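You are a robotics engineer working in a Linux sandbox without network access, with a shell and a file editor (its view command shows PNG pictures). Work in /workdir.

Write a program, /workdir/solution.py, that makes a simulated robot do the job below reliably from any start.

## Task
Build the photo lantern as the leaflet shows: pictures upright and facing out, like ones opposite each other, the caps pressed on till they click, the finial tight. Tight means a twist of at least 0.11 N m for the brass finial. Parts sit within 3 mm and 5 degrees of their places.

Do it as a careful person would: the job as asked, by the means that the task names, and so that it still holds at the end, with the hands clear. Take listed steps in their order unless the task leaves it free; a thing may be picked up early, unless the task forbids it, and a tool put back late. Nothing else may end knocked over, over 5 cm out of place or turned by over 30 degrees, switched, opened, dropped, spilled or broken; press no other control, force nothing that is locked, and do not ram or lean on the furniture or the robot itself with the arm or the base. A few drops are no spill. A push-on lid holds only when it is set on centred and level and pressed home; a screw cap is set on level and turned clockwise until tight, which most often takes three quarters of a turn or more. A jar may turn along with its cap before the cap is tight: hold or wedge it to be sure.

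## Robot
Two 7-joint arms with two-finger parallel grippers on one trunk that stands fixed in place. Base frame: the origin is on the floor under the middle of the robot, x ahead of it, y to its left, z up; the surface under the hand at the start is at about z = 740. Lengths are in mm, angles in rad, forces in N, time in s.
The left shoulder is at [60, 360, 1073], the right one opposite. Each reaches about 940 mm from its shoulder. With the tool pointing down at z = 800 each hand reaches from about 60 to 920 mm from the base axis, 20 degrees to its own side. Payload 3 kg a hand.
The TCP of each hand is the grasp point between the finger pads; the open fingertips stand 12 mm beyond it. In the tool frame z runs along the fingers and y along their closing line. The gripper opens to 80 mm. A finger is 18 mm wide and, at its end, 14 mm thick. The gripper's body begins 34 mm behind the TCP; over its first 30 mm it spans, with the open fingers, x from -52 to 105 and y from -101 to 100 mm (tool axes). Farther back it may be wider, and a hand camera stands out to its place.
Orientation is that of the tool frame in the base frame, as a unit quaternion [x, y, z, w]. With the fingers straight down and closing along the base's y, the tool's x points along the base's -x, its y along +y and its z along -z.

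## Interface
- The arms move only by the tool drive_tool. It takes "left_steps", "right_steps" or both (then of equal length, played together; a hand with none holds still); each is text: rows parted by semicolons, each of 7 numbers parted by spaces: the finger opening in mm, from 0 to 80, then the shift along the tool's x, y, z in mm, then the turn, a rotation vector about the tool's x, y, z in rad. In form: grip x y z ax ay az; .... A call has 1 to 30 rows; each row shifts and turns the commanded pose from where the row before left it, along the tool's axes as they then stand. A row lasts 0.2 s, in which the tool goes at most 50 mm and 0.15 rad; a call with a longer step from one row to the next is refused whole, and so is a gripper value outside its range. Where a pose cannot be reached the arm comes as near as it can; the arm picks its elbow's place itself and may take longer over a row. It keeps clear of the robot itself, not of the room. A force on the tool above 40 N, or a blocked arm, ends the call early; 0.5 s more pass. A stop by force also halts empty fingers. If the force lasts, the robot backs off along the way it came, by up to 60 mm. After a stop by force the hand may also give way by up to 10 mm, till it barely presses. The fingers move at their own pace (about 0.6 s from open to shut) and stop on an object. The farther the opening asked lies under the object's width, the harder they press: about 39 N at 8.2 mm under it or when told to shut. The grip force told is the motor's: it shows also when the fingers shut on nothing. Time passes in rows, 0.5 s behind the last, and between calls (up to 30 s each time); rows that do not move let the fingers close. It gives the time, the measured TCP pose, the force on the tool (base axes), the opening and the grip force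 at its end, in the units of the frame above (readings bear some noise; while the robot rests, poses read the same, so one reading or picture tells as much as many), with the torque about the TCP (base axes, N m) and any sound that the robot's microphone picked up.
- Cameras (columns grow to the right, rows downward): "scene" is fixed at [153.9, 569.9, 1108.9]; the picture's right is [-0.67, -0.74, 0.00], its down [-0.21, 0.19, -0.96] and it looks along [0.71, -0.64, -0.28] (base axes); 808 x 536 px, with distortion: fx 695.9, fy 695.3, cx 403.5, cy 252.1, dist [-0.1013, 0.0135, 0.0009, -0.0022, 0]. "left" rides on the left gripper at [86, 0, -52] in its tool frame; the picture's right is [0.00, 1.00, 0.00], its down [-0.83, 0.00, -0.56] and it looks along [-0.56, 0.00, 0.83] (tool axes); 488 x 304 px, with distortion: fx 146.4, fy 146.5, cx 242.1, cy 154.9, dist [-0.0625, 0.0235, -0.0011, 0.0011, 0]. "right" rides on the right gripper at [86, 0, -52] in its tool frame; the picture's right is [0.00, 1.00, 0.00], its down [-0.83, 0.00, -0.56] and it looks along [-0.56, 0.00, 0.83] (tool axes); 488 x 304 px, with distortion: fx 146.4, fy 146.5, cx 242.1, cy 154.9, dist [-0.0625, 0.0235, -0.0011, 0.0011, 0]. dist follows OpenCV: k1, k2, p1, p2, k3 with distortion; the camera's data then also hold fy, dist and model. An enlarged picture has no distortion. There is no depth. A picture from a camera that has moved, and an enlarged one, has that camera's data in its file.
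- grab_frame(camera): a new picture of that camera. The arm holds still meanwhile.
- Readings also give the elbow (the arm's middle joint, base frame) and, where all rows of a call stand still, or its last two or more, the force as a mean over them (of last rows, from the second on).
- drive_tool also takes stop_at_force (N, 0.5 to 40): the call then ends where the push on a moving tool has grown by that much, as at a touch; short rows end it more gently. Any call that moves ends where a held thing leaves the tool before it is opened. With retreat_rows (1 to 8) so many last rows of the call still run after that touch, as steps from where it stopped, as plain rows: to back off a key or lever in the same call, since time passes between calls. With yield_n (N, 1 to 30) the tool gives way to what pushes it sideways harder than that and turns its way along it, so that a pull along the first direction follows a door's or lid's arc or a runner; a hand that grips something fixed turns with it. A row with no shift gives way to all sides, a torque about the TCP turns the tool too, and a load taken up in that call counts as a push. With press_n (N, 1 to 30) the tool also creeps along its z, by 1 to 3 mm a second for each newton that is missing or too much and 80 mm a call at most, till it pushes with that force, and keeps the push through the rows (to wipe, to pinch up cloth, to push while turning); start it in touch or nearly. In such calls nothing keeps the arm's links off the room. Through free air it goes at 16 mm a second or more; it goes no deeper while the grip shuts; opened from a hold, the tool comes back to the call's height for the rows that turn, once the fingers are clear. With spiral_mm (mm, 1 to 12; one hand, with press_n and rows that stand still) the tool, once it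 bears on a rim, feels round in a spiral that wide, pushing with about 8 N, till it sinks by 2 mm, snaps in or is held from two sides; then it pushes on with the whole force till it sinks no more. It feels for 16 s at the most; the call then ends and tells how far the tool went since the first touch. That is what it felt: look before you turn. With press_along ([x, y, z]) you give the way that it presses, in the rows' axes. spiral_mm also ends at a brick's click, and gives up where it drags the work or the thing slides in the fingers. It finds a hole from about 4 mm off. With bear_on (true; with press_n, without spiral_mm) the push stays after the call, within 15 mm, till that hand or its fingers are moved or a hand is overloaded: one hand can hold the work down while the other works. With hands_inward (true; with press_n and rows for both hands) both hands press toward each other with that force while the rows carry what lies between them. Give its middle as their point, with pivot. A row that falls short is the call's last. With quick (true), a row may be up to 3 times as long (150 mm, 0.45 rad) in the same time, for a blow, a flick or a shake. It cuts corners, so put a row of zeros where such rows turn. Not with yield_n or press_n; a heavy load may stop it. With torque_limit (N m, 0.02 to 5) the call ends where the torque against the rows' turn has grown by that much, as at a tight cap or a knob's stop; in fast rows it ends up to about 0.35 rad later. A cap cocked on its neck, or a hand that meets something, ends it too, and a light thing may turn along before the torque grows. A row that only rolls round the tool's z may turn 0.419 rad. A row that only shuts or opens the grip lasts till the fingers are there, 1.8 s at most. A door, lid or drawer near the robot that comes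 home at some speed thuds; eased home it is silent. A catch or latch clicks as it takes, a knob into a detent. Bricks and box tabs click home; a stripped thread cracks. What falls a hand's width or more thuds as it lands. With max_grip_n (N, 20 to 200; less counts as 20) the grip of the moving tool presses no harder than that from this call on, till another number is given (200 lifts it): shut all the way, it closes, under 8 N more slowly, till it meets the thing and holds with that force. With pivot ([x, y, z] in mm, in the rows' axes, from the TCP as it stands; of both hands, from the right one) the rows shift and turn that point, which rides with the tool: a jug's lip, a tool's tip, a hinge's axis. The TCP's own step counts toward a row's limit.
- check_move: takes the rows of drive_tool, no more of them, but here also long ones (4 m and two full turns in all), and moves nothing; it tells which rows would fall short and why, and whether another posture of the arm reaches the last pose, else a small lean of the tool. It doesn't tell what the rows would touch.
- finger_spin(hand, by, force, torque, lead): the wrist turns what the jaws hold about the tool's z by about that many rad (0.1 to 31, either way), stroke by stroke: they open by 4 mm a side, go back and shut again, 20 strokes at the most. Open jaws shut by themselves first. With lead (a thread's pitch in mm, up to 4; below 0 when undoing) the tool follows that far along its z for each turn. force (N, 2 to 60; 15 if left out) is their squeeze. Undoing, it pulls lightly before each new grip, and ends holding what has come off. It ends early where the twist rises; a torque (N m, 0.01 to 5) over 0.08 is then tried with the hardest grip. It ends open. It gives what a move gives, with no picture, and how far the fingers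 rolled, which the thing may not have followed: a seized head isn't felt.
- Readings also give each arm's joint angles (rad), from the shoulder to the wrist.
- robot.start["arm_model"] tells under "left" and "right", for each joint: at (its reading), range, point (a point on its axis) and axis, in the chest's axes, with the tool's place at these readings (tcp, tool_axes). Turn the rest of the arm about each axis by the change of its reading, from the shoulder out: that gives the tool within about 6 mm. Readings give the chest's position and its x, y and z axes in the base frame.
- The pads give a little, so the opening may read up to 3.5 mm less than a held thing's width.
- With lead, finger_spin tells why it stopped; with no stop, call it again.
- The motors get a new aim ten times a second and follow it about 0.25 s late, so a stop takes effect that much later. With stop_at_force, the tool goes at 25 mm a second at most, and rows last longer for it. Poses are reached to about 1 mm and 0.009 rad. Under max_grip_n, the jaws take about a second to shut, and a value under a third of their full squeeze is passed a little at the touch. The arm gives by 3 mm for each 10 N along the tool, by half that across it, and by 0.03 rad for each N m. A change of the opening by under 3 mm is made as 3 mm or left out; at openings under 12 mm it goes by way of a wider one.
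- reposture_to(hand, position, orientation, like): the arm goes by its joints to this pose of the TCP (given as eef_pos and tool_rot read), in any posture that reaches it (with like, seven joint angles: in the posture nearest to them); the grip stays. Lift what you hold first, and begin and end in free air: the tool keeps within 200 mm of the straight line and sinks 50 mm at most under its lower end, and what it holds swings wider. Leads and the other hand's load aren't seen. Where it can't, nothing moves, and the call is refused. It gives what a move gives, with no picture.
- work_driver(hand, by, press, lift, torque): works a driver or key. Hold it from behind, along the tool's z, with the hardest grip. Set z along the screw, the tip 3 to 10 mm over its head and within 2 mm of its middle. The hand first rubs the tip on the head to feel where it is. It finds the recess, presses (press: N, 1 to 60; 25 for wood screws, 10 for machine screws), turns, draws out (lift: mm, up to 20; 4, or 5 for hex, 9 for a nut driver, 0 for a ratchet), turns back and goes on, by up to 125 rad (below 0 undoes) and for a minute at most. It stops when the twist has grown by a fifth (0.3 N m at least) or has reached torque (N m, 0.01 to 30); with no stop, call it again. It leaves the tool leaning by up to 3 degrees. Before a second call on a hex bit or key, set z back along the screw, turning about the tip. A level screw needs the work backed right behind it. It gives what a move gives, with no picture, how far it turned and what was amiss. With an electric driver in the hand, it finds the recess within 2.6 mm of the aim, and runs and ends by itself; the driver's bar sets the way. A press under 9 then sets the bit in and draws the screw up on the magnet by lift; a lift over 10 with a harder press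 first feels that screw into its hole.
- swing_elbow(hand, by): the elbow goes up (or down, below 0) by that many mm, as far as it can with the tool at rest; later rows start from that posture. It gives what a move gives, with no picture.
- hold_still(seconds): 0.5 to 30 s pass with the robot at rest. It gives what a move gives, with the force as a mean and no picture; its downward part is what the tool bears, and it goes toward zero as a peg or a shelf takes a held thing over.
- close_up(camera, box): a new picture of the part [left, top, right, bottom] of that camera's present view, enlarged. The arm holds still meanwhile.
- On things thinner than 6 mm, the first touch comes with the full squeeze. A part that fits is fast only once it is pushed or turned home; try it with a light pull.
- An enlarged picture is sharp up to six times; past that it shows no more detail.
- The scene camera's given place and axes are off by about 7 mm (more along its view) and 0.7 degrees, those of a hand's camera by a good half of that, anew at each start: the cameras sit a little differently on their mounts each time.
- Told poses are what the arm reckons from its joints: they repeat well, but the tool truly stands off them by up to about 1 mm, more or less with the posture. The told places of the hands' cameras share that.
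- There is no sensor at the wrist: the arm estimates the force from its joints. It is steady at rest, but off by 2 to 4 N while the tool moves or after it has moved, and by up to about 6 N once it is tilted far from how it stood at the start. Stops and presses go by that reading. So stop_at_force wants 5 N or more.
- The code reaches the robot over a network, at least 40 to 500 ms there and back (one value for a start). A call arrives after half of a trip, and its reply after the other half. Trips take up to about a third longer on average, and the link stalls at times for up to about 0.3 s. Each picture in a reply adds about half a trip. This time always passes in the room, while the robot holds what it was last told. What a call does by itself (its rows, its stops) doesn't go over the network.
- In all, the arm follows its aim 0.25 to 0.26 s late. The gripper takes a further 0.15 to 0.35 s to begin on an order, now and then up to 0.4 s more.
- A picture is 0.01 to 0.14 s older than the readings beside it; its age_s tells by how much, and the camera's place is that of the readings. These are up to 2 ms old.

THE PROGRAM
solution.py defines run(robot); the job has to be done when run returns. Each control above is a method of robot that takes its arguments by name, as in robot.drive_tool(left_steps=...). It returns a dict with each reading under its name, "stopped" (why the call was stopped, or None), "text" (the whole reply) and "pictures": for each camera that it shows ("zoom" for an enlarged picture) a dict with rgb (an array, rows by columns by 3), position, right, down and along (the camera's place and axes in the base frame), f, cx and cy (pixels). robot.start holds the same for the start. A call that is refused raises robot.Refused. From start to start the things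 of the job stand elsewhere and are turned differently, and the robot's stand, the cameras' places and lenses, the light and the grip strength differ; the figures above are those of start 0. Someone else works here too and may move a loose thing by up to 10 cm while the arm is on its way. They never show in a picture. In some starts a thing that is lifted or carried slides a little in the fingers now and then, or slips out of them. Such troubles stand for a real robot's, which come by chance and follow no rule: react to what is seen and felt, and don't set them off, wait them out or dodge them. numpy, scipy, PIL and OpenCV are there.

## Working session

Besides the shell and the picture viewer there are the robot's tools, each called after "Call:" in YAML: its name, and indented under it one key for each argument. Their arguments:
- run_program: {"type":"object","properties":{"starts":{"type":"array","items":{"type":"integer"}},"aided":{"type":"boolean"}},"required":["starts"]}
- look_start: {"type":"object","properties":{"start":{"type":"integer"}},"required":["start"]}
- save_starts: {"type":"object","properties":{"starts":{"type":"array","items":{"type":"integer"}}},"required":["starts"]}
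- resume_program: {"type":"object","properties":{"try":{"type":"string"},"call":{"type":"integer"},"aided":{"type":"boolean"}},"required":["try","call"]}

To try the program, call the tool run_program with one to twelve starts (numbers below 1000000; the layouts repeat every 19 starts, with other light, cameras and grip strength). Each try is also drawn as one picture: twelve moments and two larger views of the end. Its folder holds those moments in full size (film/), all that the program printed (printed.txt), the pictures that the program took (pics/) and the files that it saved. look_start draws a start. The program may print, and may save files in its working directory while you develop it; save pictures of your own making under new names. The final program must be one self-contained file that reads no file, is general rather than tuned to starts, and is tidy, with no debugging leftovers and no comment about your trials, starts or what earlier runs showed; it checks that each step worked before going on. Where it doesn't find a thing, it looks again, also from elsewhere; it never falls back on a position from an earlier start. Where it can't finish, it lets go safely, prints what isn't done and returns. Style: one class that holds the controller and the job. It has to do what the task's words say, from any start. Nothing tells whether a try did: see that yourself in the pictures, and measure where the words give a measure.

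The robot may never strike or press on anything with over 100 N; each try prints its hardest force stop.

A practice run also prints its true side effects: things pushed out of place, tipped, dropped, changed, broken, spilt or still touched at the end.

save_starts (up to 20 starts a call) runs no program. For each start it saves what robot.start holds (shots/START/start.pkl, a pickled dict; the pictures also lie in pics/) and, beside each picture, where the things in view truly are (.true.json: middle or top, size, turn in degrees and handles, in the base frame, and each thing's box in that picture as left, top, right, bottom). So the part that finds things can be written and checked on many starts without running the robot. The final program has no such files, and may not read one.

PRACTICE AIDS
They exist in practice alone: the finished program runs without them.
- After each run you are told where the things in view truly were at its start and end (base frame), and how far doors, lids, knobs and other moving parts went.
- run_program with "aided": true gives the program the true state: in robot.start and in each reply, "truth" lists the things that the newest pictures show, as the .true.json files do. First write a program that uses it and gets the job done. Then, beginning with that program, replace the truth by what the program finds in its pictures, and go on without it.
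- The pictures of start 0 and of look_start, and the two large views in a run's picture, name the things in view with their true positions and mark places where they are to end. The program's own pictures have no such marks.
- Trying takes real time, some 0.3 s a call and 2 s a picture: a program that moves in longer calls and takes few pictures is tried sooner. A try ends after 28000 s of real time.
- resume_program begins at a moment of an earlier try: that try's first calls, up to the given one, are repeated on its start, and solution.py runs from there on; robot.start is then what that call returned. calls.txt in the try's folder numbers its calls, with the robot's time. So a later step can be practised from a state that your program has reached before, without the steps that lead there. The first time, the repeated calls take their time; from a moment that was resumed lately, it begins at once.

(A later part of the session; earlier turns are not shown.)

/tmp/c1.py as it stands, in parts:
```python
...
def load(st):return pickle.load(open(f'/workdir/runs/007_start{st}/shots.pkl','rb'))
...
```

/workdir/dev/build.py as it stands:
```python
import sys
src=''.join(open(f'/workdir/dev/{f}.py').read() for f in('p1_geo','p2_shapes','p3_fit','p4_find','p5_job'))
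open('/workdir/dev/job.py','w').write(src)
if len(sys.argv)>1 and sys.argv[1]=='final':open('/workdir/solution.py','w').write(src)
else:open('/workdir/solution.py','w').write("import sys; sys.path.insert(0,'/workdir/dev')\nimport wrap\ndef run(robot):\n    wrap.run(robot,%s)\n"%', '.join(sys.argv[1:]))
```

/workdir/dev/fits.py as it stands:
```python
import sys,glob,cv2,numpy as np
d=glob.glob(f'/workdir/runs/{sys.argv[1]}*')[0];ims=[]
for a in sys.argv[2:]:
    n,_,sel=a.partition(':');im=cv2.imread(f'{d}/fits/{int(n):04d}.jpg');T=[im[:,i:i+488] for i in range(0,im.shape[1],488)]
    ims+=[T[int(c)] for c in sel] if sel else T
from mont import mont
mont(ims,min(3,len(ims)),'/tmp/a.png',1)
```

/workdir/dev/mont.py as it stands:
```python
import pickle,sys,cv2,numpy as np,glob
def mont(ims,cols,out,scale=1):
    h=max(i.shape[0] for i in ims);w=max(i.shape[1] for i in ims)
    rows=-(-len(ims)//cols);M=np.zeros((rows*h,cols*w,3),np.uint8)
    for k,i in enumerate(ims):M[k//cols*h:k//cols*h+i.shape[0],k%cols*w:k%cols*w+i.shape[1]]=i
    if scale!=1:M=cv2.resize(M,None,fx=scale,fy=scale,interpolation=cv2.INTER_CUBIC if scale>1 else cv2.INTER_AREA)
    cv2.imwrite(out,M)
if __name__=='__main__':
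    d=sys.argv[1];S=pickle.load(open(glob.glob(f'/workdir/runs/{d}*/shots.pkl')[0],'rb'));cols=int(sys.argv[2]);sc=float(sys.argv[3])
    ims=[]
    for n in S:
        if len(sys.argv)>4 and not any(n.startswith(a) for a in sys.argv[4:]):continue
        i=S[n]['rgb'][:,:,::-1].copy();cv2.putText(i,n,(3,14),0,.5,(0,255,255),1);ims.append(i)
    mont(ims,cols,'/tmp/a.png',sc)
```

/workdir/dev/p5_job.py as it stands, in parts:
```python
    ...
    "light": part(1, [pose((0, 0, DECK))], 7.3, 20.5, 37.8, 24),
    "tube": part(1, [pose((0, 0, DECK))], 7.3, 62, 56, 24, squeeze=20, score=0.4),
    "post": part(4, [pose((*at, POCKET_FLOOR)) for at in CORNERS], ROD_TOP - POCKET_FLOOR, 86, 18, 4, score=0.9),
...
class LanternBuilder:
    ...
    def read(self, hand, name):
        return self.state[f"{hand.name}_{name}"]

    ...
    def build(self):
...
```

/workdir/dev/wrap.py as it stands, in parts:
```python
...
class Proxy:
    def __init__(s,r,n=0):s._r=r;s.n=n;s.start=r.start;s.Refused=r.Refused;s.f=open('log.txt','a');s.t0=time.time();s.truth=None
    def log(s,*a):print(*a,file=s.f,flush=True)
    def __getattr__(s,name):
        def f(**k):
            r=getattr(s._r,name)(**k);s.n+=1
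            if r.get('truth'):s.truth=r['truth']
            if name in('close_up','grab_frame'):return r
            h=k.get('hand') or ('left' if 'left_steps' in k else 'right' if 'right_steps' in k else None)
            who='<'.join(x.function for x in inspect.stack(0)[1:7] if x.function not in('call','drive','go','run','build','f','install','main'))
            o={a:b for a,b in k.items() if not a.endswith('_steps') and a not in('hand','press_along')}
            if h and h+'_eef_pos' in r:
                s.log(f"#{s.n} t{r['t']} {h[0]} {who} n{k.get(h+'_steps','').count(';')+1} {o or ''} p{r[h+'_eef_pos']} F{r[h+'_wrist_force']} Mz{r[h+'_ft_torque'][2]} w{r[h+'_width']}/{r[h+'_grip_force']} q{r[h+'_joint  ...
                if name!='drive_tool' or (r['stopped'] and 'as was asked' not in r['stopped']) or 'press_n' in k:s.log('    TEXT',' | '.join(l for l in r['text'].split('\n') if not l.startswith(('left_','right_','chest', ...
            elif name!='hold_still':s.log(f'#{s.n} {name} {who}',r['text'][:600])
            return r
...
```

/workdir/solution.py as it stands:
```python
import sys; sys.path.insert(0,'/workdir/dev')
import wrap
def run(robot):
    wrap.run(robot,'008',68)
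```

```bash
cd /workdir/runs/011_start0 && grep -v "^    aim" log.txt | cut -c1-260 | head -90
```

```text
==== light call 68 real 0
PLAN light left cost 5.6 from [676.25 146.9  740.03] seat [ 0.  0. 24.] tilt 5 spot [ 0.    0.   21.24] yaw -15>-94 stretch 558 687 lean -0 (0.6s)
#69 t67.4 l travel<take n11  p[676.7,147.1,898.3] F[-1.1,0.6,-1.0] Mz0.15 w52.1/0.1 q1.87,0.37  
  fit14 locate<follow 1.00 l1.00/52 thing=[ 1.04 -0.14  0.04 -0.   -0.    0.  ]
#71 t69.6 l take n3  p[677.1,147.6,807.9] F[0.6,0.0,-2.0] Mz0.12 w52.1/0.1 q1.84,0.43  
  fit15 locate<follow 1.00 l1.00/83 thing=[ 0.1   0.08  0.23 -0.   -0.    0.  ]
#73 t72.1 l take n2 {'stop_at_force': 9} p[677.3,146.5,761.7] F[-0.9,-0.1,-1.2] Mz0.24 w52.1/0.1 q1.80,0.46  
  fit16 locate<follow 0.89 l0.89/76 thing=[-0.36 -0.09 -0.01 -0.   -0.   -0.  ]
#75 t73.1 l take n1  p[677.2,146.6,761.7] F[-0.9,-0.2,-1.3] Mz0.24 w52.1/0.1 q1.80,0.46  
#76 t74.9 l set_grip<take n2 {'max_grip_n': 200} p[676.9,147.1,761.5] F[-1.5,-0.2,-1.9] Mz0.12 w36.1/38.7 q1.81,0.46  
#77 t76.5 l take n5  p[676.4,147.1,780.7] F[-1.3,0.4,-1.3] Mz-0.13 w36.1/38.8 q1.82,0.46  
#78 t77.7 l take n3  p[676.3,147.0,806.6] F[-1.5,0.3,-1.4] Mz-0.23 w36.1/38.4 q1.84,0.45  
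#79 t80.9 l travel<line_up n13  p[759.4,22.5,905.6] F[-1.6,-0.2,0.0] Mz0.0 w36.1/38.3 q1.08,-0.96  
  fit17 watch_load<line_up 0.93 l0.79/62 l1.00/23 l0.83/36 s0.88/75 s0.46/28 l0.98/51 l1.00/96 l1.00/97 s1.00/122 s0.94/164 base=[ 0.15  0.15 -0.26  0.09  0.   -0.7 ] load=[-0.46  0.06  0.25  2.76 -4.87 -0.08] scene=[-0.71  0.21  0.5  -0.11  0.11  0.94]
#85 t83.8 l line_up n6  p[759.8,22.8,799.6] F[-0.9,-1.6,-1.0] Mz0.05 w36.1/38.5 q1.05,-0.98  
  fit18 watch_load<line_up 0.94 l0.87/62 l0.81/27 l0.84/62 s1.00/54 s0.97/33 l0.95/83 l0.97/79 l0.91/68 s1.00/183 s0.91/128 base=[ 0.13 -0.21  0.74 -0.31  0.26  0.83] load=[-0.15 -0.02  0.1  -0.01 -0.52  0.9 ] scene=[-1.23  0.65 -0.08 -0.13 -0.2   0.42]
  line 0.14 0.7
#91 t85.8 l line_up n1  p[759.6,22.9,796.2] F[-0.8,-1.3,-1.4] Mz0.1 w36.1/39.0 q1.05,-0.98  
#92 t88.0 l lower<lower n8 {'stop_at_force': 7} p[760.0,23.1,785.6] F[-1.8,0.2,3.6] Mz0.23 w36.1/38.4 q1.03,-0.97  
  line 0.04 0.5
  lowered -0.27 (0.03746368160175581, 0.0005297787072517645)
#93 t89.3 l set_grip<let_go n2  p[760.0,23.1,783.6] F[-1.9,0.1,-0.1] Mz0.29 w47.9/0.1 q1.03,-0.97  
#94 t90.5 l let_go n3  p[759.8,23.3,813.8] F[0.3,1.2,-0.9] Mz-0.05 w47.9/0.0 q1.07,-0.97  
  fit19 locate<confirm 0.86 l0.86/42 thing=[ -2.19   0.51   0.95  -0.63 -15.09  -0.  ]
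==== tube call 95 real 37
PLAN tube left cost 3.1 from [637.75 287.99 740.  ] seat [ 0.  0. 24.] tilt 5 spot [ 0.    0.   62.74] yaw -45>-94 stretch 485 684 lean -0 (0.0s)
#96 t93.2 l travel<take n9  p[636.9,288.6,898.9] F[0.0,0.0,0.7] Mz0.08 w70.0/0.0 q2.14,-0.38  
  fit20 locate<follow 0.99 l0.99/109 thing=[-0.1  -0.14  0.2   0.    0.   -0.  ]
#98 t94.4 l take n2  p[637.6,287.4,838.3] F[-2.6,0.4,-0.7] Mz0.2 w70.0/0.1 q2.12,-0.30  
  fit21 locate<follow 1.00 l1.00/112 thing=[-0.16 -0.32  0.05  0.    0.   -0.  ]
#100 t96.5 l take n2 {'stop_at_force': 9} p[637.6,287.4,803.0] F[0.0,-0.7,0.2] Mz0.31 w70.0/0.1 q2.10,-0.26  
  fit22 locate<follow 0.81 l0.81/103 thing=[ 0.21  0.14  0.39  0.    0.   -0.  ]
#102 t97.4 l take n1  p[637.6,287.5,803.1] F[0.0,-0.5,0.3] Mz0.29 w70.0/0.1 q2.10,-0.26  
#103 t99.2 l set_grip<take n2 {'max_grip_n': 20} p[637.6,287.5,803.1] F[0.0,-1.0,-0.2] Mz0.28 w56.0/18.0 q2.10,-0.27  
#104 t100.6 l take n4  p[637.5,287.6,822.8] F[-2.7,-1.2,-1.6] Mz-0.04 w56.0/18.3 q2.12,-0.30  
#105 t101.8 l take n3  p[637.5,288.1,848.1] F[-1.0,-0.1,-1.4] Mz-0.1 w56.0/17.5 q2.13,-0.33  
#106 t104.4 l travel<line_up n10  p[760.6,23.0,949.2] F[-1.6,0.1,-1.2] Mz-0.06 w56.0/17.5 q1.03,-0.98  
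  fit23 watch_load<line_up 0.90 l0.79/109 l1.00/52 l1.00/70 s0.82/177 s0.86/43 l0.65/17 l0.95/83 l0.99/74 s1.00/35 s0.91/140 base=[ 0.42  0.75 -0.04  0.01 -0.08  0.05] load=[ 0.41 -0.04 -0.36  3.88 -2.89 -0.11] scene=[-1.4  -0.23 -0.16 -0.22 -0.21  0.16]
#112 t107.4 l line_up n6  p[760.0,22.0,841.6] F[0.6,1.3,-1.7] Mz0.27 w56.0/18.2 q1.08,-0.96  
  fit24 watch_load<line_up 0.89 l0.80/107 l0.79/71 l1.00/102 s0.83/166 s0.86/96 l0.76/66 l0.93/55 l1.00/90 s1.00/150 s0.89/114 base=[-0.52 -0.55 -0.23  0.58  0.77 -0.57] load=[-0.22 -0.02  0.22  3.48  0.18 -1.13] scene=[-0.71  0.2  -0.09 -0.03 -0.12  0.78]
  line 0.30 2.4
#118 t109.4 l line_up n1  p[759.2,22.6,837.2] F[-2.3,-0.9,-1.8] Mz0.2 w56.0/18.1 q1.09,-0.96  
#119 t111.5 l lower<lower n8 {'stop_at_force': 7} p[759.9,22.0,827.0] F[-0.6,-0.7,3.4] Mz0.26 w56.0/17.2 q1.07,-0.97  
  line 0.07 0.5
  lowered 0.33 (0.06934173478033986, 0.0005027302998434384)
#120 t112.9 l set_grip<let_go n2  p[759.8,22.0,824.9] F[0.1,-1.4,-1.0] Mz0.22 w66.1/0.0 q1.07,-0.97  
#121 t113.9 l let_go n2  p[759.4,23.0,855.0] F[-0.2,0.0,0.4] Mz0.19 w66.1/0.0 q1.09,-0.95  
  fit25 locate<confirm 1.00 l1.00/110 thing=[-0.25  0.47  0.56 -0.16  0.93 -0.  ]
==== post call 122 real 68
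PLAN post right cost 8.7 from [865.36 -91.77 752.06] seat [45. 45. 20.] tilt -30 spot [ 0.    0.   88.96] yaw 183>176 stretch 679 700 lean -0 (0.9s)
#123 t118.4 l travel<park<take n14  p[469.8,328.0,1240.4] F[-1.3,-0.1,-0.8] Mz0.02 w66.1/0.0 q2.09,-0.26  
#124 t124.1 r travel<take n25  p[865.7,-90.7,900.7] F[1.4,1.0,0.2] Mz-0.04 w31.6/0.1 q1.13,-2.40  
  fit26 locate<follow 0.94 r0.94/33 thing=[  2.56   0.17  -0.06   0.     0.   -12.88]
#126 t125.2 r take n1  p[867.2,-91.8,874.9] F[-0.6,1.6,-1.0] Mz-0.03 w31.6/0.1 q1.10,-2.36  
  fit27 locate<follow 0.81 r0.81/67 thing=[-0.49 -0.38 -0.11  0.    0.    1.95]
#128 t127.2 r take n2 {'stop_at_force': 9} p[867.6,-91.4,840.9] F[-0.2,1.7,1.1] Mz0.0 w31.6/0.0 q1.06,-2.35  
  fit28 locate<follow 0.91 r0.91/82 thing=[ 0.28  0.21 -0.01  0.   -0.    2.1 ]
#130 t128.2 r take n1  p[867.6,-91.6,841.1] F[-0.1,1.4,0.9] Mz0.02 w31.6/0.1 q1.06,-2.36  
#131 t129.5 r set_grip<take n2 {'max_grip_n': 200} p[867.6,-91.6,841.0] F[-0.2,1.6,1.0] Mz0.01 w17.6/39.2 q1.06,-2.36  
#132 t131.0 r take n4  p[867.7,-92.0,860.6] F[0.8,2.9,-0.5] Mz-0.32 w17.6/38.9 q1.08,-2.37  
#133 t132.2 r take n3  p[867.7,-92.1,885.8] F[-0.7,3.6,1.2] Mz-0.26 w17.6/39.2 q1.10,-2.38  
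#134 t134.0 r travel<line_up n6  p[808.5,63.3,975.3] F[1.0,0.2,-1.1] Mz-0.03 w17.6/38.7 q0.92,-2.13  
  fit29 watch_load<line_up 0.83 r0.92/76 r0.90/69 r0.96/114 s0.86/147 s0.38/16 r0.60/30 r0.15/41 r1.00/19 s0.86/14 s0.96/77 base=[-0.79 -0.23 -0.82 -0.03 -0.37  0.38] load=[-0.28 -0.12  0.29 -2.49  2.92  3.62] scene=[ 0.22  0.29  0.68 -0.56  0.06  0.18]
Traceback (most recent call last):
  File "/workdir/dev/wrap.py", line 65, in run
    else:b.build()
         ~~~~~~~^^
  File "/workdir/dev/job.py", line 1248, in build
    self.install(kind)
    ~~~~~~~~~~~~^^^^^^
  File "/workdir/dev/wrap.py", line 57, in install
    return super().install(kind)
           ~~~~~~~~~~~~~~~^^^^^^
  File "/workdir/dev/job.py", line 1228, in install
    self.line_up(plan)
    ~~~~~~~~~~~~^^^^^^
  File "/workdir/dev/job.py", line 1181, in line_up
    self.watch_load(plan, 7)
    ~~~~~~~~~~~~~~~^^^^^^^^^
  File "/workdir/dev/job.py", line 1158, in watch_load
    raise Setback("the base is not where it was")
RuntimeError: the base is not where it was

END real 91.91996264457703
```

```bash
cd /workdir/dev && python3 fits.py 011 29 19
```

```text
(no output)
```

View /tmp/a.png

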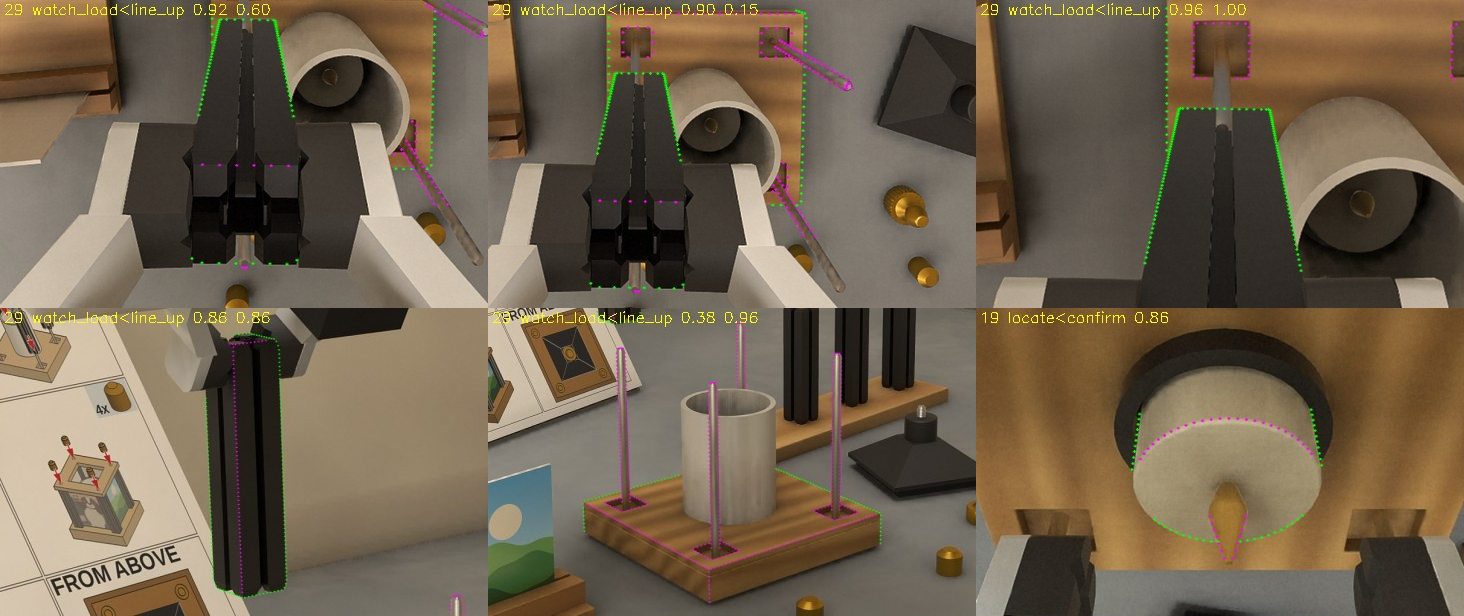

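```bash
cd /workdir/runs/011_start0 && ls | head -20; ls pics | head -8; ls pics | wc -l; cat pics/$(ls pics | grep json | tail -4 | head -1); echo; tail -8 calls.txt | cut -c1-200; du -sh /workdir/runs; df -h /workdir | tail -1
```

```text
calls.txt
film
film.png
fits
log.txt
pics
printed.txt
solution.py
state122.pkl
state68.pkl
state95.pkl
079_zoom.json
079_zoom.png
081_zoom.json
081_zoom.png
084_zoom.json
084_zoom.png
086_zoom.json
086_zoom.png
74
{"position": [857.7, 61.4, 1064.6], "right": [-0.0747, -0.9972, 0.0011], "down": [-0.9948, 0.0746, 0.0686], "along": [-0.0685, 0.0039, -0.9976], "f": 459.1, "cx": 149.4, "cy": -9.6, "age_s": 0.124}
132 131.0 s drive_tool
133 132.2 s drive_tool
134 134.0 s drive_tool
135 134.0 s close_up
136 134.2 s close_up
137 134.3 s close_up
138 134.4 s close_up
139 134.5 s close_up
479M	/workdir/runs
/dev/vda        252G  1.9G   80G   3% /
```

```bash
cd /workdir/dev && mkdir -p /workdir/rec && python3 - <<'E'
s=open('wrap.py').read()
s=s.replace("s.t0=time.time();s.truth=None\n","s.t0=time.time();s.truth=None;s.rec=None\n    def record(s,name,k,r):\n        if getattr(s._r,'replay',0) is True:return\n        if s.rec is None:\n            p=f'/workdir/rec/{time.time():.0f}_{os.getpid()}.pkl';s.rec=open(p,'wb');open('rec.txt','w').write(p);pickle.dump(dict(s.start),s.rec)\n        pickle.dump((s.n,name,k,r),s.rec);s.rec.flush()\n")
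s=s.replace("r=getattr(s._r,name)(**k);s.n+=1\n","r=getattr(s._r,name)(**k);s.n+=1;s.record(name,k,r)\n")
s+='''
class End(Exception):pass
class Replay:
    replay=True;Refused=KeyError
    def __init__(s,run,n):
        s.f=open(open(glob.glob(f'/workdir/runs/{run}*/rec.txt')[0]).read(),'rb');s.start=pickle.load(s.f);s.n=n;s.last=10**9
    def __getattr__(s,name):
        def f(**k):
            while True:
                try:n,nm,kk,r=pickle.load(s.f)
                except EOFError:raise End()
                if n>s.n:break
            s.n=n
            if nm!=name or n>s.last:raise End(f'{n} {nm} {name}')
            return r
        return f
def replay(run,n,cls=None,last=10**9):
    os.makedirs('/workdir/runs/rep',exist_ok=True);os.system('rm -rf /workdir/runs/rep/*');os.chdir('/workdir/runs/rep');cls=cls or Dev;R=Replay(run,n);R.last=last
    if n:
        b=cls.__new__(cls);vars(b).update(pickle.load(open(glob.glob(f'/workdir/runs/{run}*/state{n}.pkl')[0],'rb')));b.robot=Proxy(R,n)
    else:b=cls(Proxy(R))
    try:b.build()
    except End as e:print('END',e)
    except job.Setback as e:print('Setback',e)
    return b
'''
s=s.replace("if getattr(s._r,'replay',0) is True:return","if isinstance(s._r,Replay):return")
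open('wrap.py','w').write(s)
E
python3 build.py "'011',122"
```

```text
(no output)
```

Call:
resume_program:
  try: "011_start0"
  call: 122

```text
start 0: the program ran to its end; ended at 119 s after 1 calls; force stops 0; side effects: ln shade on the floor; picture: runs/012_start0/film.png
truly, at the start (base frame, mm): lantern base middle [760.0, 23.0, 804.0], turned -94.0 degrees; battery tea light middle [678.0, 147.0, 760.0], turned -170.0 degrees; diffuser tube middle [638.0, 288.0, 775.0], turned -160.0 degrees; top frame middle [718.0, -317.0, 752.0], turned -74.0 degrees; lantern roof middle [755.0, -146.0, 766.0], turned -112.0 degrees; corner post middle [868.0, -92.0, 798.0], turned -87.0 degrees; dog picture pane middle [747.0, 311.0, 791.0], turned -89.0 degrees; corner post middle [871.0, -148.0, 798.0], turned -87.0 degrees; hills picture pane middle [749.0, 199.0, 791.0], turned -89.0 degrees; corner post middle [873.0, -204.0, 798.0], turned -87.0 degrees; dog picture pane middle [839.0, 200.0, 791.0], turned -89.0 degrees; corner post middle [876.0, -260.0, 798.0], turned -87.0 degrees; hills picture pane middle [837.0, 312.0, 791.0], turned -89.0 degrees; push cap middle [650.0, 65.0, 747.0], turned 170.0 degrees; push cap middle [603.0, 85.0, 747.0], turned 170.0 degrees; push cap middle [641.0, -40.0, 747.0], turned 147.0 degrees
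truly, at the end (base frame, mm): lantern base middle [760.0, 23.0, 804.0], turned -94.0 degrees; battery tea light middle [760.0, 23.0, 784.0], turned 112.0 degrees; diffuser tube middle [138.0, 257.0, 28.0], turned 11.0 degrees; top frame middle [718.0, -317.0, 752.0], turned -74.0 degrees; lantern roof middle [755.0, -146.0, 766.0], turned -112.0 degrees; corner post middle [868.0, -92.0, 798.0], turned -87.0 degrees; dog picture pane middle [749.0, 311.0, 791.0], turned -89.0 degrees; corner post middle [871.0, -148.0, 798.0], turned -87.0 degrees; hills picture pane middle [750.0, 199.0, 791.0], turned -89.0 degrees; corner post middle [873.0, -204.0, 798.0], turned -87.0 degrees; dog picture pane middle [839.0, 200.0, 791.0], turned -89.0 degrees; corner post middle [876.0, -260.0, 798.0], turned -87.0 degrees; hills picture pane middle [839.0, 312.0, 791.0], turned -89.0 degrees; push cap middle [650.0, 65.0, 747.0], turned 170.0 degrees; push cap middle [603.0, 85.0, 747.0], turned 170.0 degrees; push cap middle [641.0, -40.0, 747.0], turned 147.0 degrees
er().install(kind)
           ~~~~~~~~~~~~~~~^^^^^^
  File "/workdir/dev/job.py", line 1226, in install
    self.take(plan)
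    ~~~~~~~~~^^^^^^
  File "/workdir/dev/job.py", line 1107, in take
    self.park(self.other(hand))
    ~~~~~~~~~^^^^^^^^^^^^^^^^^^
  File "/workdir/dev/job.py", line 760, in park
    self.travel(hand, rest)
    ~~~~~~~~~~~^^^^^^^^^^^^
  File "/workdir/dev/job.py", line 755, in travel
    raise Setback("the arm does not get there")
RuntimeError: the arm does not get there
```

```bash
cd /workdir/runs/012_start0 && cut -c1-300 log.txt | head; tail -12 calls.txt; sed -n '112,126p' ../011_start0/calls.txt
```

```text
==== post call 122 real 0
PLAN post right cost 8.7 from [865.36 -91.77 752.06] seat [45. 45. 20.] tilt -30 spot [ 0.    0.   88.96] yaw 183>176 stretch 679 700 lean -0 (1.0s)
#123 t119.3 l travel<park<take n14  p[283.1,303.1,1245.1] F[-0.3,0.0,0.2] Mz0.05 w65.5/0.0 q2.40,0.17  
    aim [-186.9  -26.9    5.2] [  4.  -6. 516.] 0.40
Traceback (most recent call last):
  File "/workdir/dev/wrap.py", line 70, in run
    else:b.build()
         ~~~~~~~^^
  File "/workdir/dev/job.py", line 1248, in build
    self.install(kind)
112 108.1 s drive_tool
113 108.2 s close_up
114 108.3 s close_up
115 108.5 s close_up
116 108.6 s close_up
117 108.7 s close_up
118 110.1 s drive_tool
119 112.3 s drive_tool
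120 113.8 s drive_tool
121 114.8 s drive_tool
122 114.9 s close_up
123 119.3 s drive_tool
112 107.4 s drive_tool
113 107.5 s close_up
114 107.6 s close_up
115 107.8 s close_up
116 107.9 s close_up
117 108.0 s close_up
118 109.4 s drive_tool
119 111.5 s drive_tool
120 112.9 s drive_tool
121 113.9 s drive_tool
122 114.0 s close_up
123 118.4 s drive_tool
124 124.1 s drive_tool
125 124.1 s close_up
126 125.2 s drive_tool
```

View /workdir/runs/012_start0/film.png

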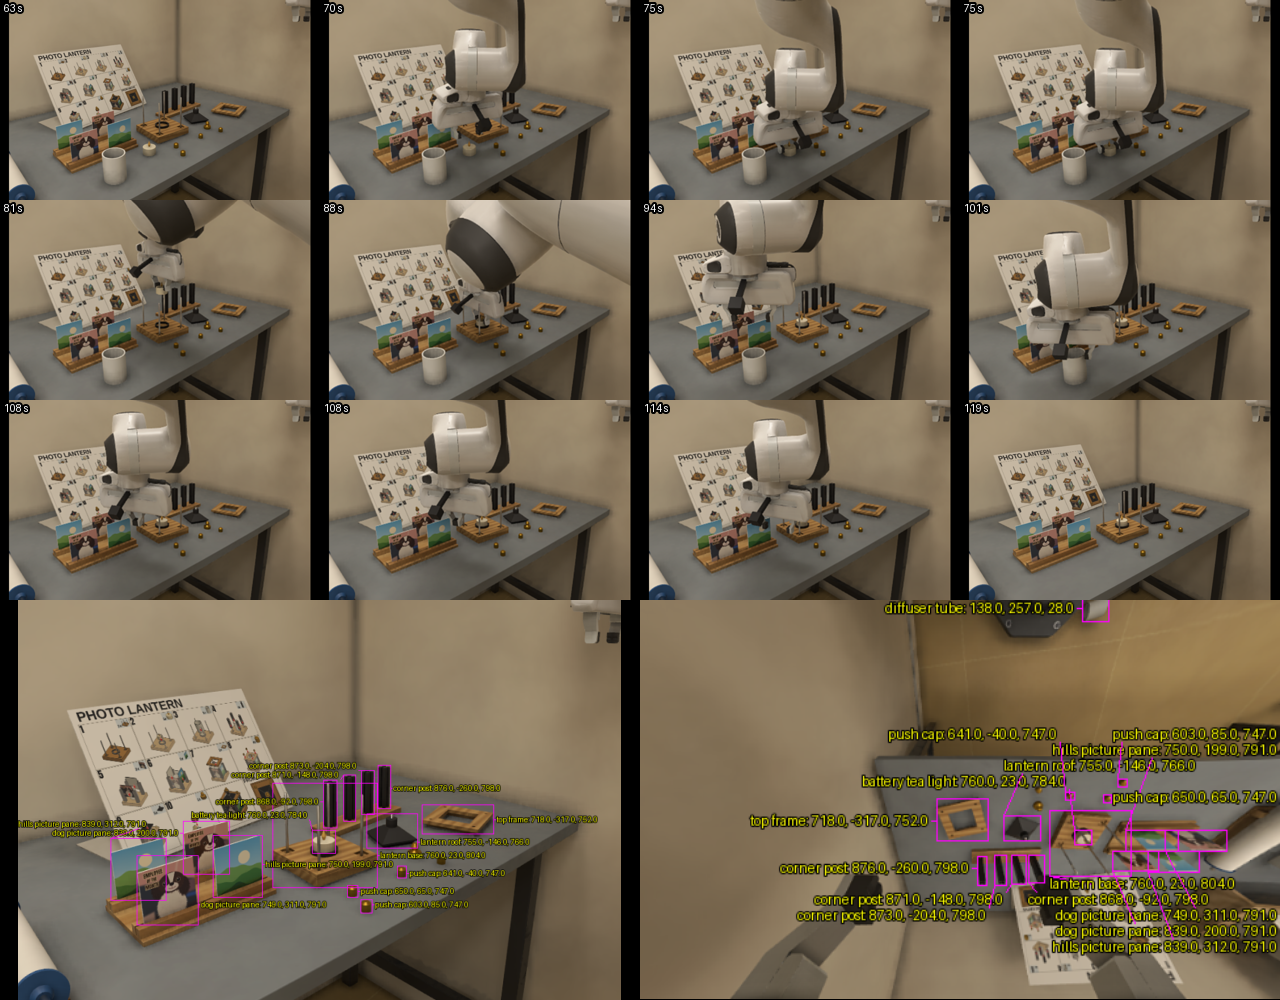

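```bash
cd /workdir/runs && paste <(sed -n '66,112p' 011_start0/calls.txt) <(sed -n '66,112p' 012_start0/calls.txt) | grep drive; ls 012_start0/film; cat 012_start0/printed.txt | head -5
```

```text
67 63.2 s drive_tool	67 63.2 s drive_tool
69 67.4 s drive_tool	69 67.4 s drive_tool
71 69.6 s drive_tool	71 69.6 s drive_tool
73 72.1 s drive_tool	73 72.1 s drive_tool
75 73.1 s drive_tool	75 73.1 s drive_tool
76 74.9 s drive_tool	76 74.9 s drive_tool
77 76.5 s drive_tool	77 76.5 s drive_tool
78 77.7 s drive_tool	78 77.7 s drive_tool
79 80.9 s drive_tool	79 80.9 s drive_tool
85 83.8 s drive_tool	85 83.8 s drive_tool
91 85.8 s drive_tool	91 85.8 s drive_tool
92 88.0 s drive_tool	92 88.1 s drive_tool
93 89.3 s drive_tool	93 89.5 s drive_tool
94 90.5 s drive_tool	94 90.8 s drive_tool
96 93.2 s drive_tool	96 94.2 s drive_tool
98 94.4 s drive_tool	98 96.0 s drive_tool
100 96.5 s drive_tool	100 98.2 s drive_tool
102 97.4 s drive_tool	102 99.1 s drive_tool
103 99.2 s drive_tool	103 100.9 s drive_tool
104 100.6 s drive_tool	104 102.3 s drive_tool
105 101.8 s drive_tool	105 103.5 s drive_tool
106 104.4 s drive_tool	106 105.2 s drive_tool
112 107.4 s drive_tool	112 108.1 s drive_tool
00_63s.png
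01_70s.png
02_75s.png
03_75s.png
04_81s.png
05_88s.png
06_94s.png
07_101s.png
08_108s.png
09_108s.png
10_114s.png
11_119s.png
er().install(kind)
           ~~~~~~~~~~~~~~~^^^^^^
  File "/workdir/dev/job.py", line 1226, in install
    self.take(plan)
    ~~~~~~~~~^^^^^^
```

```bash
cd /workdir && cat > solution.py <<'E'
def run(robot):
    print(robot.start['stopped'])
    print('\n'.join(l for l in robot.start['text'].split('\n') if not l.startswith(('right','chest'))))
    robot.grab_frame(camera='scene'); robot.grab_frame(camera='left')
E
```

```text
(no output)
```

Call:
resume_program:
  try: "012_start0"
  call: 106

```text
start 0: the program ran to its end; ended at 105 s after 2 calls; force stops 0; side effects: ln shade is still touched; picture: runs/013_start0/film.png
truly, at the start (base frame, mm): lantern base middle [760.0, 23.0, 804.0], turned -94.0 degrees; battery tea light middle [678.0, 147.0, 760.0], turned -170.0 degrees; diffuser tube middle [638.0, 288.0, 775.0], turned -160.0 degrees; top frame middle [718.0, -317.0, 752.0], turned -74.0 degrees; lantern roof middle [755.0, -146.0, 766.0], turned -112.0 degrees; corner post middle [868.0, -92.0, 798.0], turned -87.0 degrees; dog picture pane middle [747.0, 311.0, 791.0], turned -89.0 degrees; corner post middle [871.0, -148.0, 798.0], turned -87.0 degrees; hills picture pane middle [749.0, 199.0, 791.0], turned -89.0 degrees; corner post middle [873.0, -204.0, 798.0], turned -87.0 degrees; dog picture pane middle [839.0, 200.0, 791.0], turned -89.0 degrees; corner post middle [876.0, -260.0, 798.0], turned -87.0 degrees; hills picture pane middle [837.0, 312.0, 791.0], turned -89.0 degrees; push cap middle [650.0, 65.0, 747.0], turned 170.0 degrees; push cap middle [603.0, 85.0, 747.0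], turned 170.0 degrees; push cap middle [641.0, -40.0, 747.0], turned 147.0 degrees
truly, at the end (base frame, mm): lantern base middle [760.0, 23.0, 804.0], turned -94.0 degrees; battery tea light middle [760.0, 23.0, 784.0], turned 110.0 degrees; diffuser tube middle [760.0, 23.0, 921.0], turned 151.0 degrees; top frame middle [718.0, -317.0, 752.0], turned -74.0 degrees; lantern roof middle [755.0, -146.0, 766.0], turned -112.0 degrees; corner post middle [868.0, -92.0, 798.0], turned -87.0 degrees; dog picture pane middle [747.0, 311.0, 791.0], turned -89.0 degrees; corner post middle [871.0, -148.0, 798.0], turned -87.0 degrees; hills picture pane middle [749.0, 199.0, 791.0], turned -89.0 degrees; corner post middle [873.0, -204.0, 798.0], turned -87.0 degrees; dog picture pane middle [839.0, 200.0, 791.0], turned -89.0 degrees; corner post middle [876.0, -260.0, 798.0], turned -87.0 degrees; hills picture pane middle [837.0, 312.0, 791.0], turned -89.0 degrees; push cap middle [650.0, 65.0, 747.0], turned 170.0 degrees; push cap middle [603.0, 85.0, 747.0], turned 170.0 degrees; push cap middle [641.0, -40.0, 747.0], turned 147.0 degrees
None
t: 104.4
left_eef_pos: [760.4, 22.9, 949.2]
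left_tool_rot: [0.734, 0.678, -0.032, 0.027]
left_wrist_force: [-1.6, 0.1, -1.2]
left_ft_torque: [-0.3, 0.15, -0.06]
left_width: 56.0
left_grip_force: 17.8
left_joint angles: [0.0, 1.033, 0.801, 1.03, -0.618, 1.274, -0.981]
left_elbow: [360.8, 300.9, 1185.1]
left joints allow a turn about the tool's z of: [2.793, -3.316]
```

```bash
cd /workdir/dev && python3 build.py "'011',122"
```

```text
(no output)
```

Call:
resume_program:
  try: "011_start0"
  call: 122

```text
start 0: the program ran to its end; ended at 119 s after 1 calls; force stops 0; side effects: ln shade on the floor; picture: runs/014_start0/film.png
truly, at the start (base frame, mm): lantern base middle [760.0, 23.0, 804.0], turned -94.0 degrees; battery tea light middle [678.0, 147.0, 760.0], turned -170.0 degrees; diffuser tube middle [638.0, 288.0, 775.0], turned -160.0 degrees; top frame middle [718.0, -317.0, 752.0], turned -74.0 degrees; lantern roof middle [755.0, -146.0, 766.0], turned -112.0 degrees; corner post middle [868.0, -92.0, 798.0], turned -87.0 degrees; dog picture pane middle [747.0, 311.0, 791.0], turned -89.0 degrees; corner post middle [871.0, -148.0, 798.0], turned -87.0 degrees; hills picture pane middle [749.0, 199.0, 791.0], turned -89.0 degrees; corner post middle [873.0, -204.0, 798.0], turned -87.0 degrees; dog picture pane middle [839.0, 200.0, 791.0], turned -89.0 degrees; corner post middle [876.0, -260.0, 798.0], turned -87.0 degrees; hills picture pane middle [837.0, 312.0, 791.0], turned -89.0 degrees; push cap middle [650.0, 65.0, 747.0], turned 170.0 degrees; push cap middle [603.0, 85.0, 747.0], turned 170.0 degrees; push cap middle [641.0, -40.0, 747.0], turned 147.0 degrees
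truly, at the end (base frame, mm): lantern base middle [760.0, 23.0, 804.0], turned -94.0 degrees; battery tea light middle [760.0, 23.0, 784.0], turned 112.0 degrees; diffuser tube middle [138.0, 257.0, 28.0], turned 11.0 degrees; top frame middle [718.0, -317.0, 752.0], turned -74.0 degrees; lantern roof middle [755.0, -146.0, 766.0], turned -112.0 degrees; corner post middle [868.0, -92.0, 798.0], turned -87.0 degrees; dog picture pane middle [749.0, 311.0, 791.0], turned -89.0 degrees; corner post middle [871.0, -148.0, 798.0], turned -87.0 degrees; hills picture pane middle [750.0, 199.0, 791.0], turned -89.0 degrees; corner post middle [873.0, -204.0, 798.0], turned -87.0 degrees; dog picture pane middle [839.0, 200.0, 791.0], turned -89.0 degrees; corner post middle [876.0, -260.0, 798.0], turned -87.0 degrees; hills picture pane middle [839.0, 312.0, 791.0], turned -89.0 degrees; push cap middle [650.0, 65.0, 747.0], turned 170.0 degrees; push cap middle [603.0, 85.0, 747.0], turned 170.0 degrees; push cap middle [641.0, -40.0, 747.0], turned 147.0 degrees
er().install(kind)
           ~~~~~~~~~~~~~~~^^^^^^
  File "/workdir/dev/job.py", line 1226, in install
    self.take(plan)
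    ~~~~~~~~~^^^^^^
  File "/workdir/dev/job.py", line 1107, in take
    self.park(self.other(hand))
    ~~~~~~~~~^^^^^^^^^^^^^^^^^^
  File "/workdir/dev/job.py", line 760, in park
    self.travel(hand, rest)
    ~~~~~~~~~~~^^^^^^^^^^^^
  File "/workdir/dev/job.py", line 755, in travel
    raise Setback("the arm does not get there")
RuntimeError: the arm does not get there
```

```bash
cd /workdir/dev && sed -i 's/"tube": part(1, \[pose((0, 0, DECK))\], 7.3, 62, 56, 24, squeeze=20, score=0.4)/"tube": part(1, [pose((0, 0, DECK))], 7.3, 62, 56, 24, score=0.4)/' p5_job.py && python3 build.py "'011',95"
```

```text
(no output)
```

Call:
resume_program:
  try: "011_start0"
  call: 95

```text
start 0: the program ran to its end; ended at 343 s after 280 calls; force stops 1, the hardest at 55 N; side effects: ln pane2 is still touched; picture: runs/015_start0/film.png
truly, at the start (base frame, mm): lantern base middle [760.0, 23.0, 804.0], turned -94.0 degrees; battery tea light middle [678.0, 147.0, 760.0], turned -170.0 degrees; diffuser tube middle [638.0, 288.0, 775.0], turned -160.0 degrees; top frame middle [718.0, -317.0, 752.0], turned -74.0 degrees; lantern roof middle [755.0, -146.0, 766.0], turned -112.0 degrees; corner post middle [868.0, -92.0, 798.0], turned -87.0 degrees; dog picture pane middle [747.0, 311.0, 791.0], turned -89.0 degrees; corner post middle [871.0, -148.0, 798.0], turned -87.0 degrees; hills picture pane middle [749.0, 199.0, 791.0], turned -89.0 degrees; corner post middle [873.0, -204.0, 798.0], turned -87.0 degrees; dog picture pane middle [839.0, 200.0, 791.0], turned -89.0 degrees; corner post middle [876.0, -260.0, 798.0], turned -87.0 degrees; hills picture pane middle [837.0, 312.0, 791.0], turned -89.0 degrees; push cap middle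 [650.0, 65.0, 747.0], turned 170.0 degrees; push cap middle [603.0, 85.0, 747.0], turned 170.0 degrees; push cap middle [641.0, -40.0, 747.0], turned 147.0 degrees
truly, at the end (base frame, mm): lantern base middle [760.0, 22.0, 804.0], turned -94.0 degrees; battery tea light middle [760.0, 22.0, 784.0], turned 110.0 degrees; diffuser tube middle [759.0, 22.0, 799.0], turned 151.0 degrees; top frame middle [718.0, -317.0, 752.0], turned -74.0 degrees; lantern roof middle [755.0, -146.0, 766.0], turned -112.0 degrees; corner post middle [808.0, 64.0, 805.0], turned -94.0 degrees; dog picture pane middle [804.0, 19.0, 807.0], turned 85.0 degrees; corner post middle [801.0, -25.0, 805.0], turned -4.0 degrees; hills picture pane middle [748.0, 192.0, 791.0], turned -85.0 degrees; corner post middle [718.0, 71.0, 805.0], turned -94.0 degrees; dog picture pane middle [717.0, 33.0, 909.0], turned -95.0 degrees; corner post middle [711.0, -19.0, 805.0], turned -4.0 degrees; hills picture pane middle [830.0, 312.0, 791.0], turned -85.0 degrees; push cap middle [650.0, 65.0, 747.0], turned 170.0 degrees; push cap middle [603.0, 85.0, 747.0], turned 170.0 degrees; push cap middle [641.0, -40.0, 747.0], turned 147.0 degrees
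tube [-0.2  0.3  0.4] 0.95
post [-0.2  0.1 -1.6] 0.79
post [ 0.1  0.9 -0.8] 0.91
post [ 0.4 -0.5 -0.7] 0.91
post [ 0.1  0.7 -0.7] 0.88
dog [-0.1  0.  -0.6] 1.0
     ~~~~~~~^^
  File "/workdir/dev/job.py", line 1248, in build
    self.install(kind)
    ~~~~~~~~~~~~^^^^^^
  File "/workdir/dev/wrap.py", line 62, in install
    return super().install(kind)
           ~~~~~~~~~~~~~~~^^^^^^
  File "/workdir/dev/job.py", line 1228, in install
    self.line_up(plan)
    ~~~~~~~~~~~~^^^^^^
  File "/workdir/dev/job.py", line 1184, in line_up
    raise Setback(f"the {plan.thing.kind} met something over its seat")
RuntimeError: the dog met something over its seat
```

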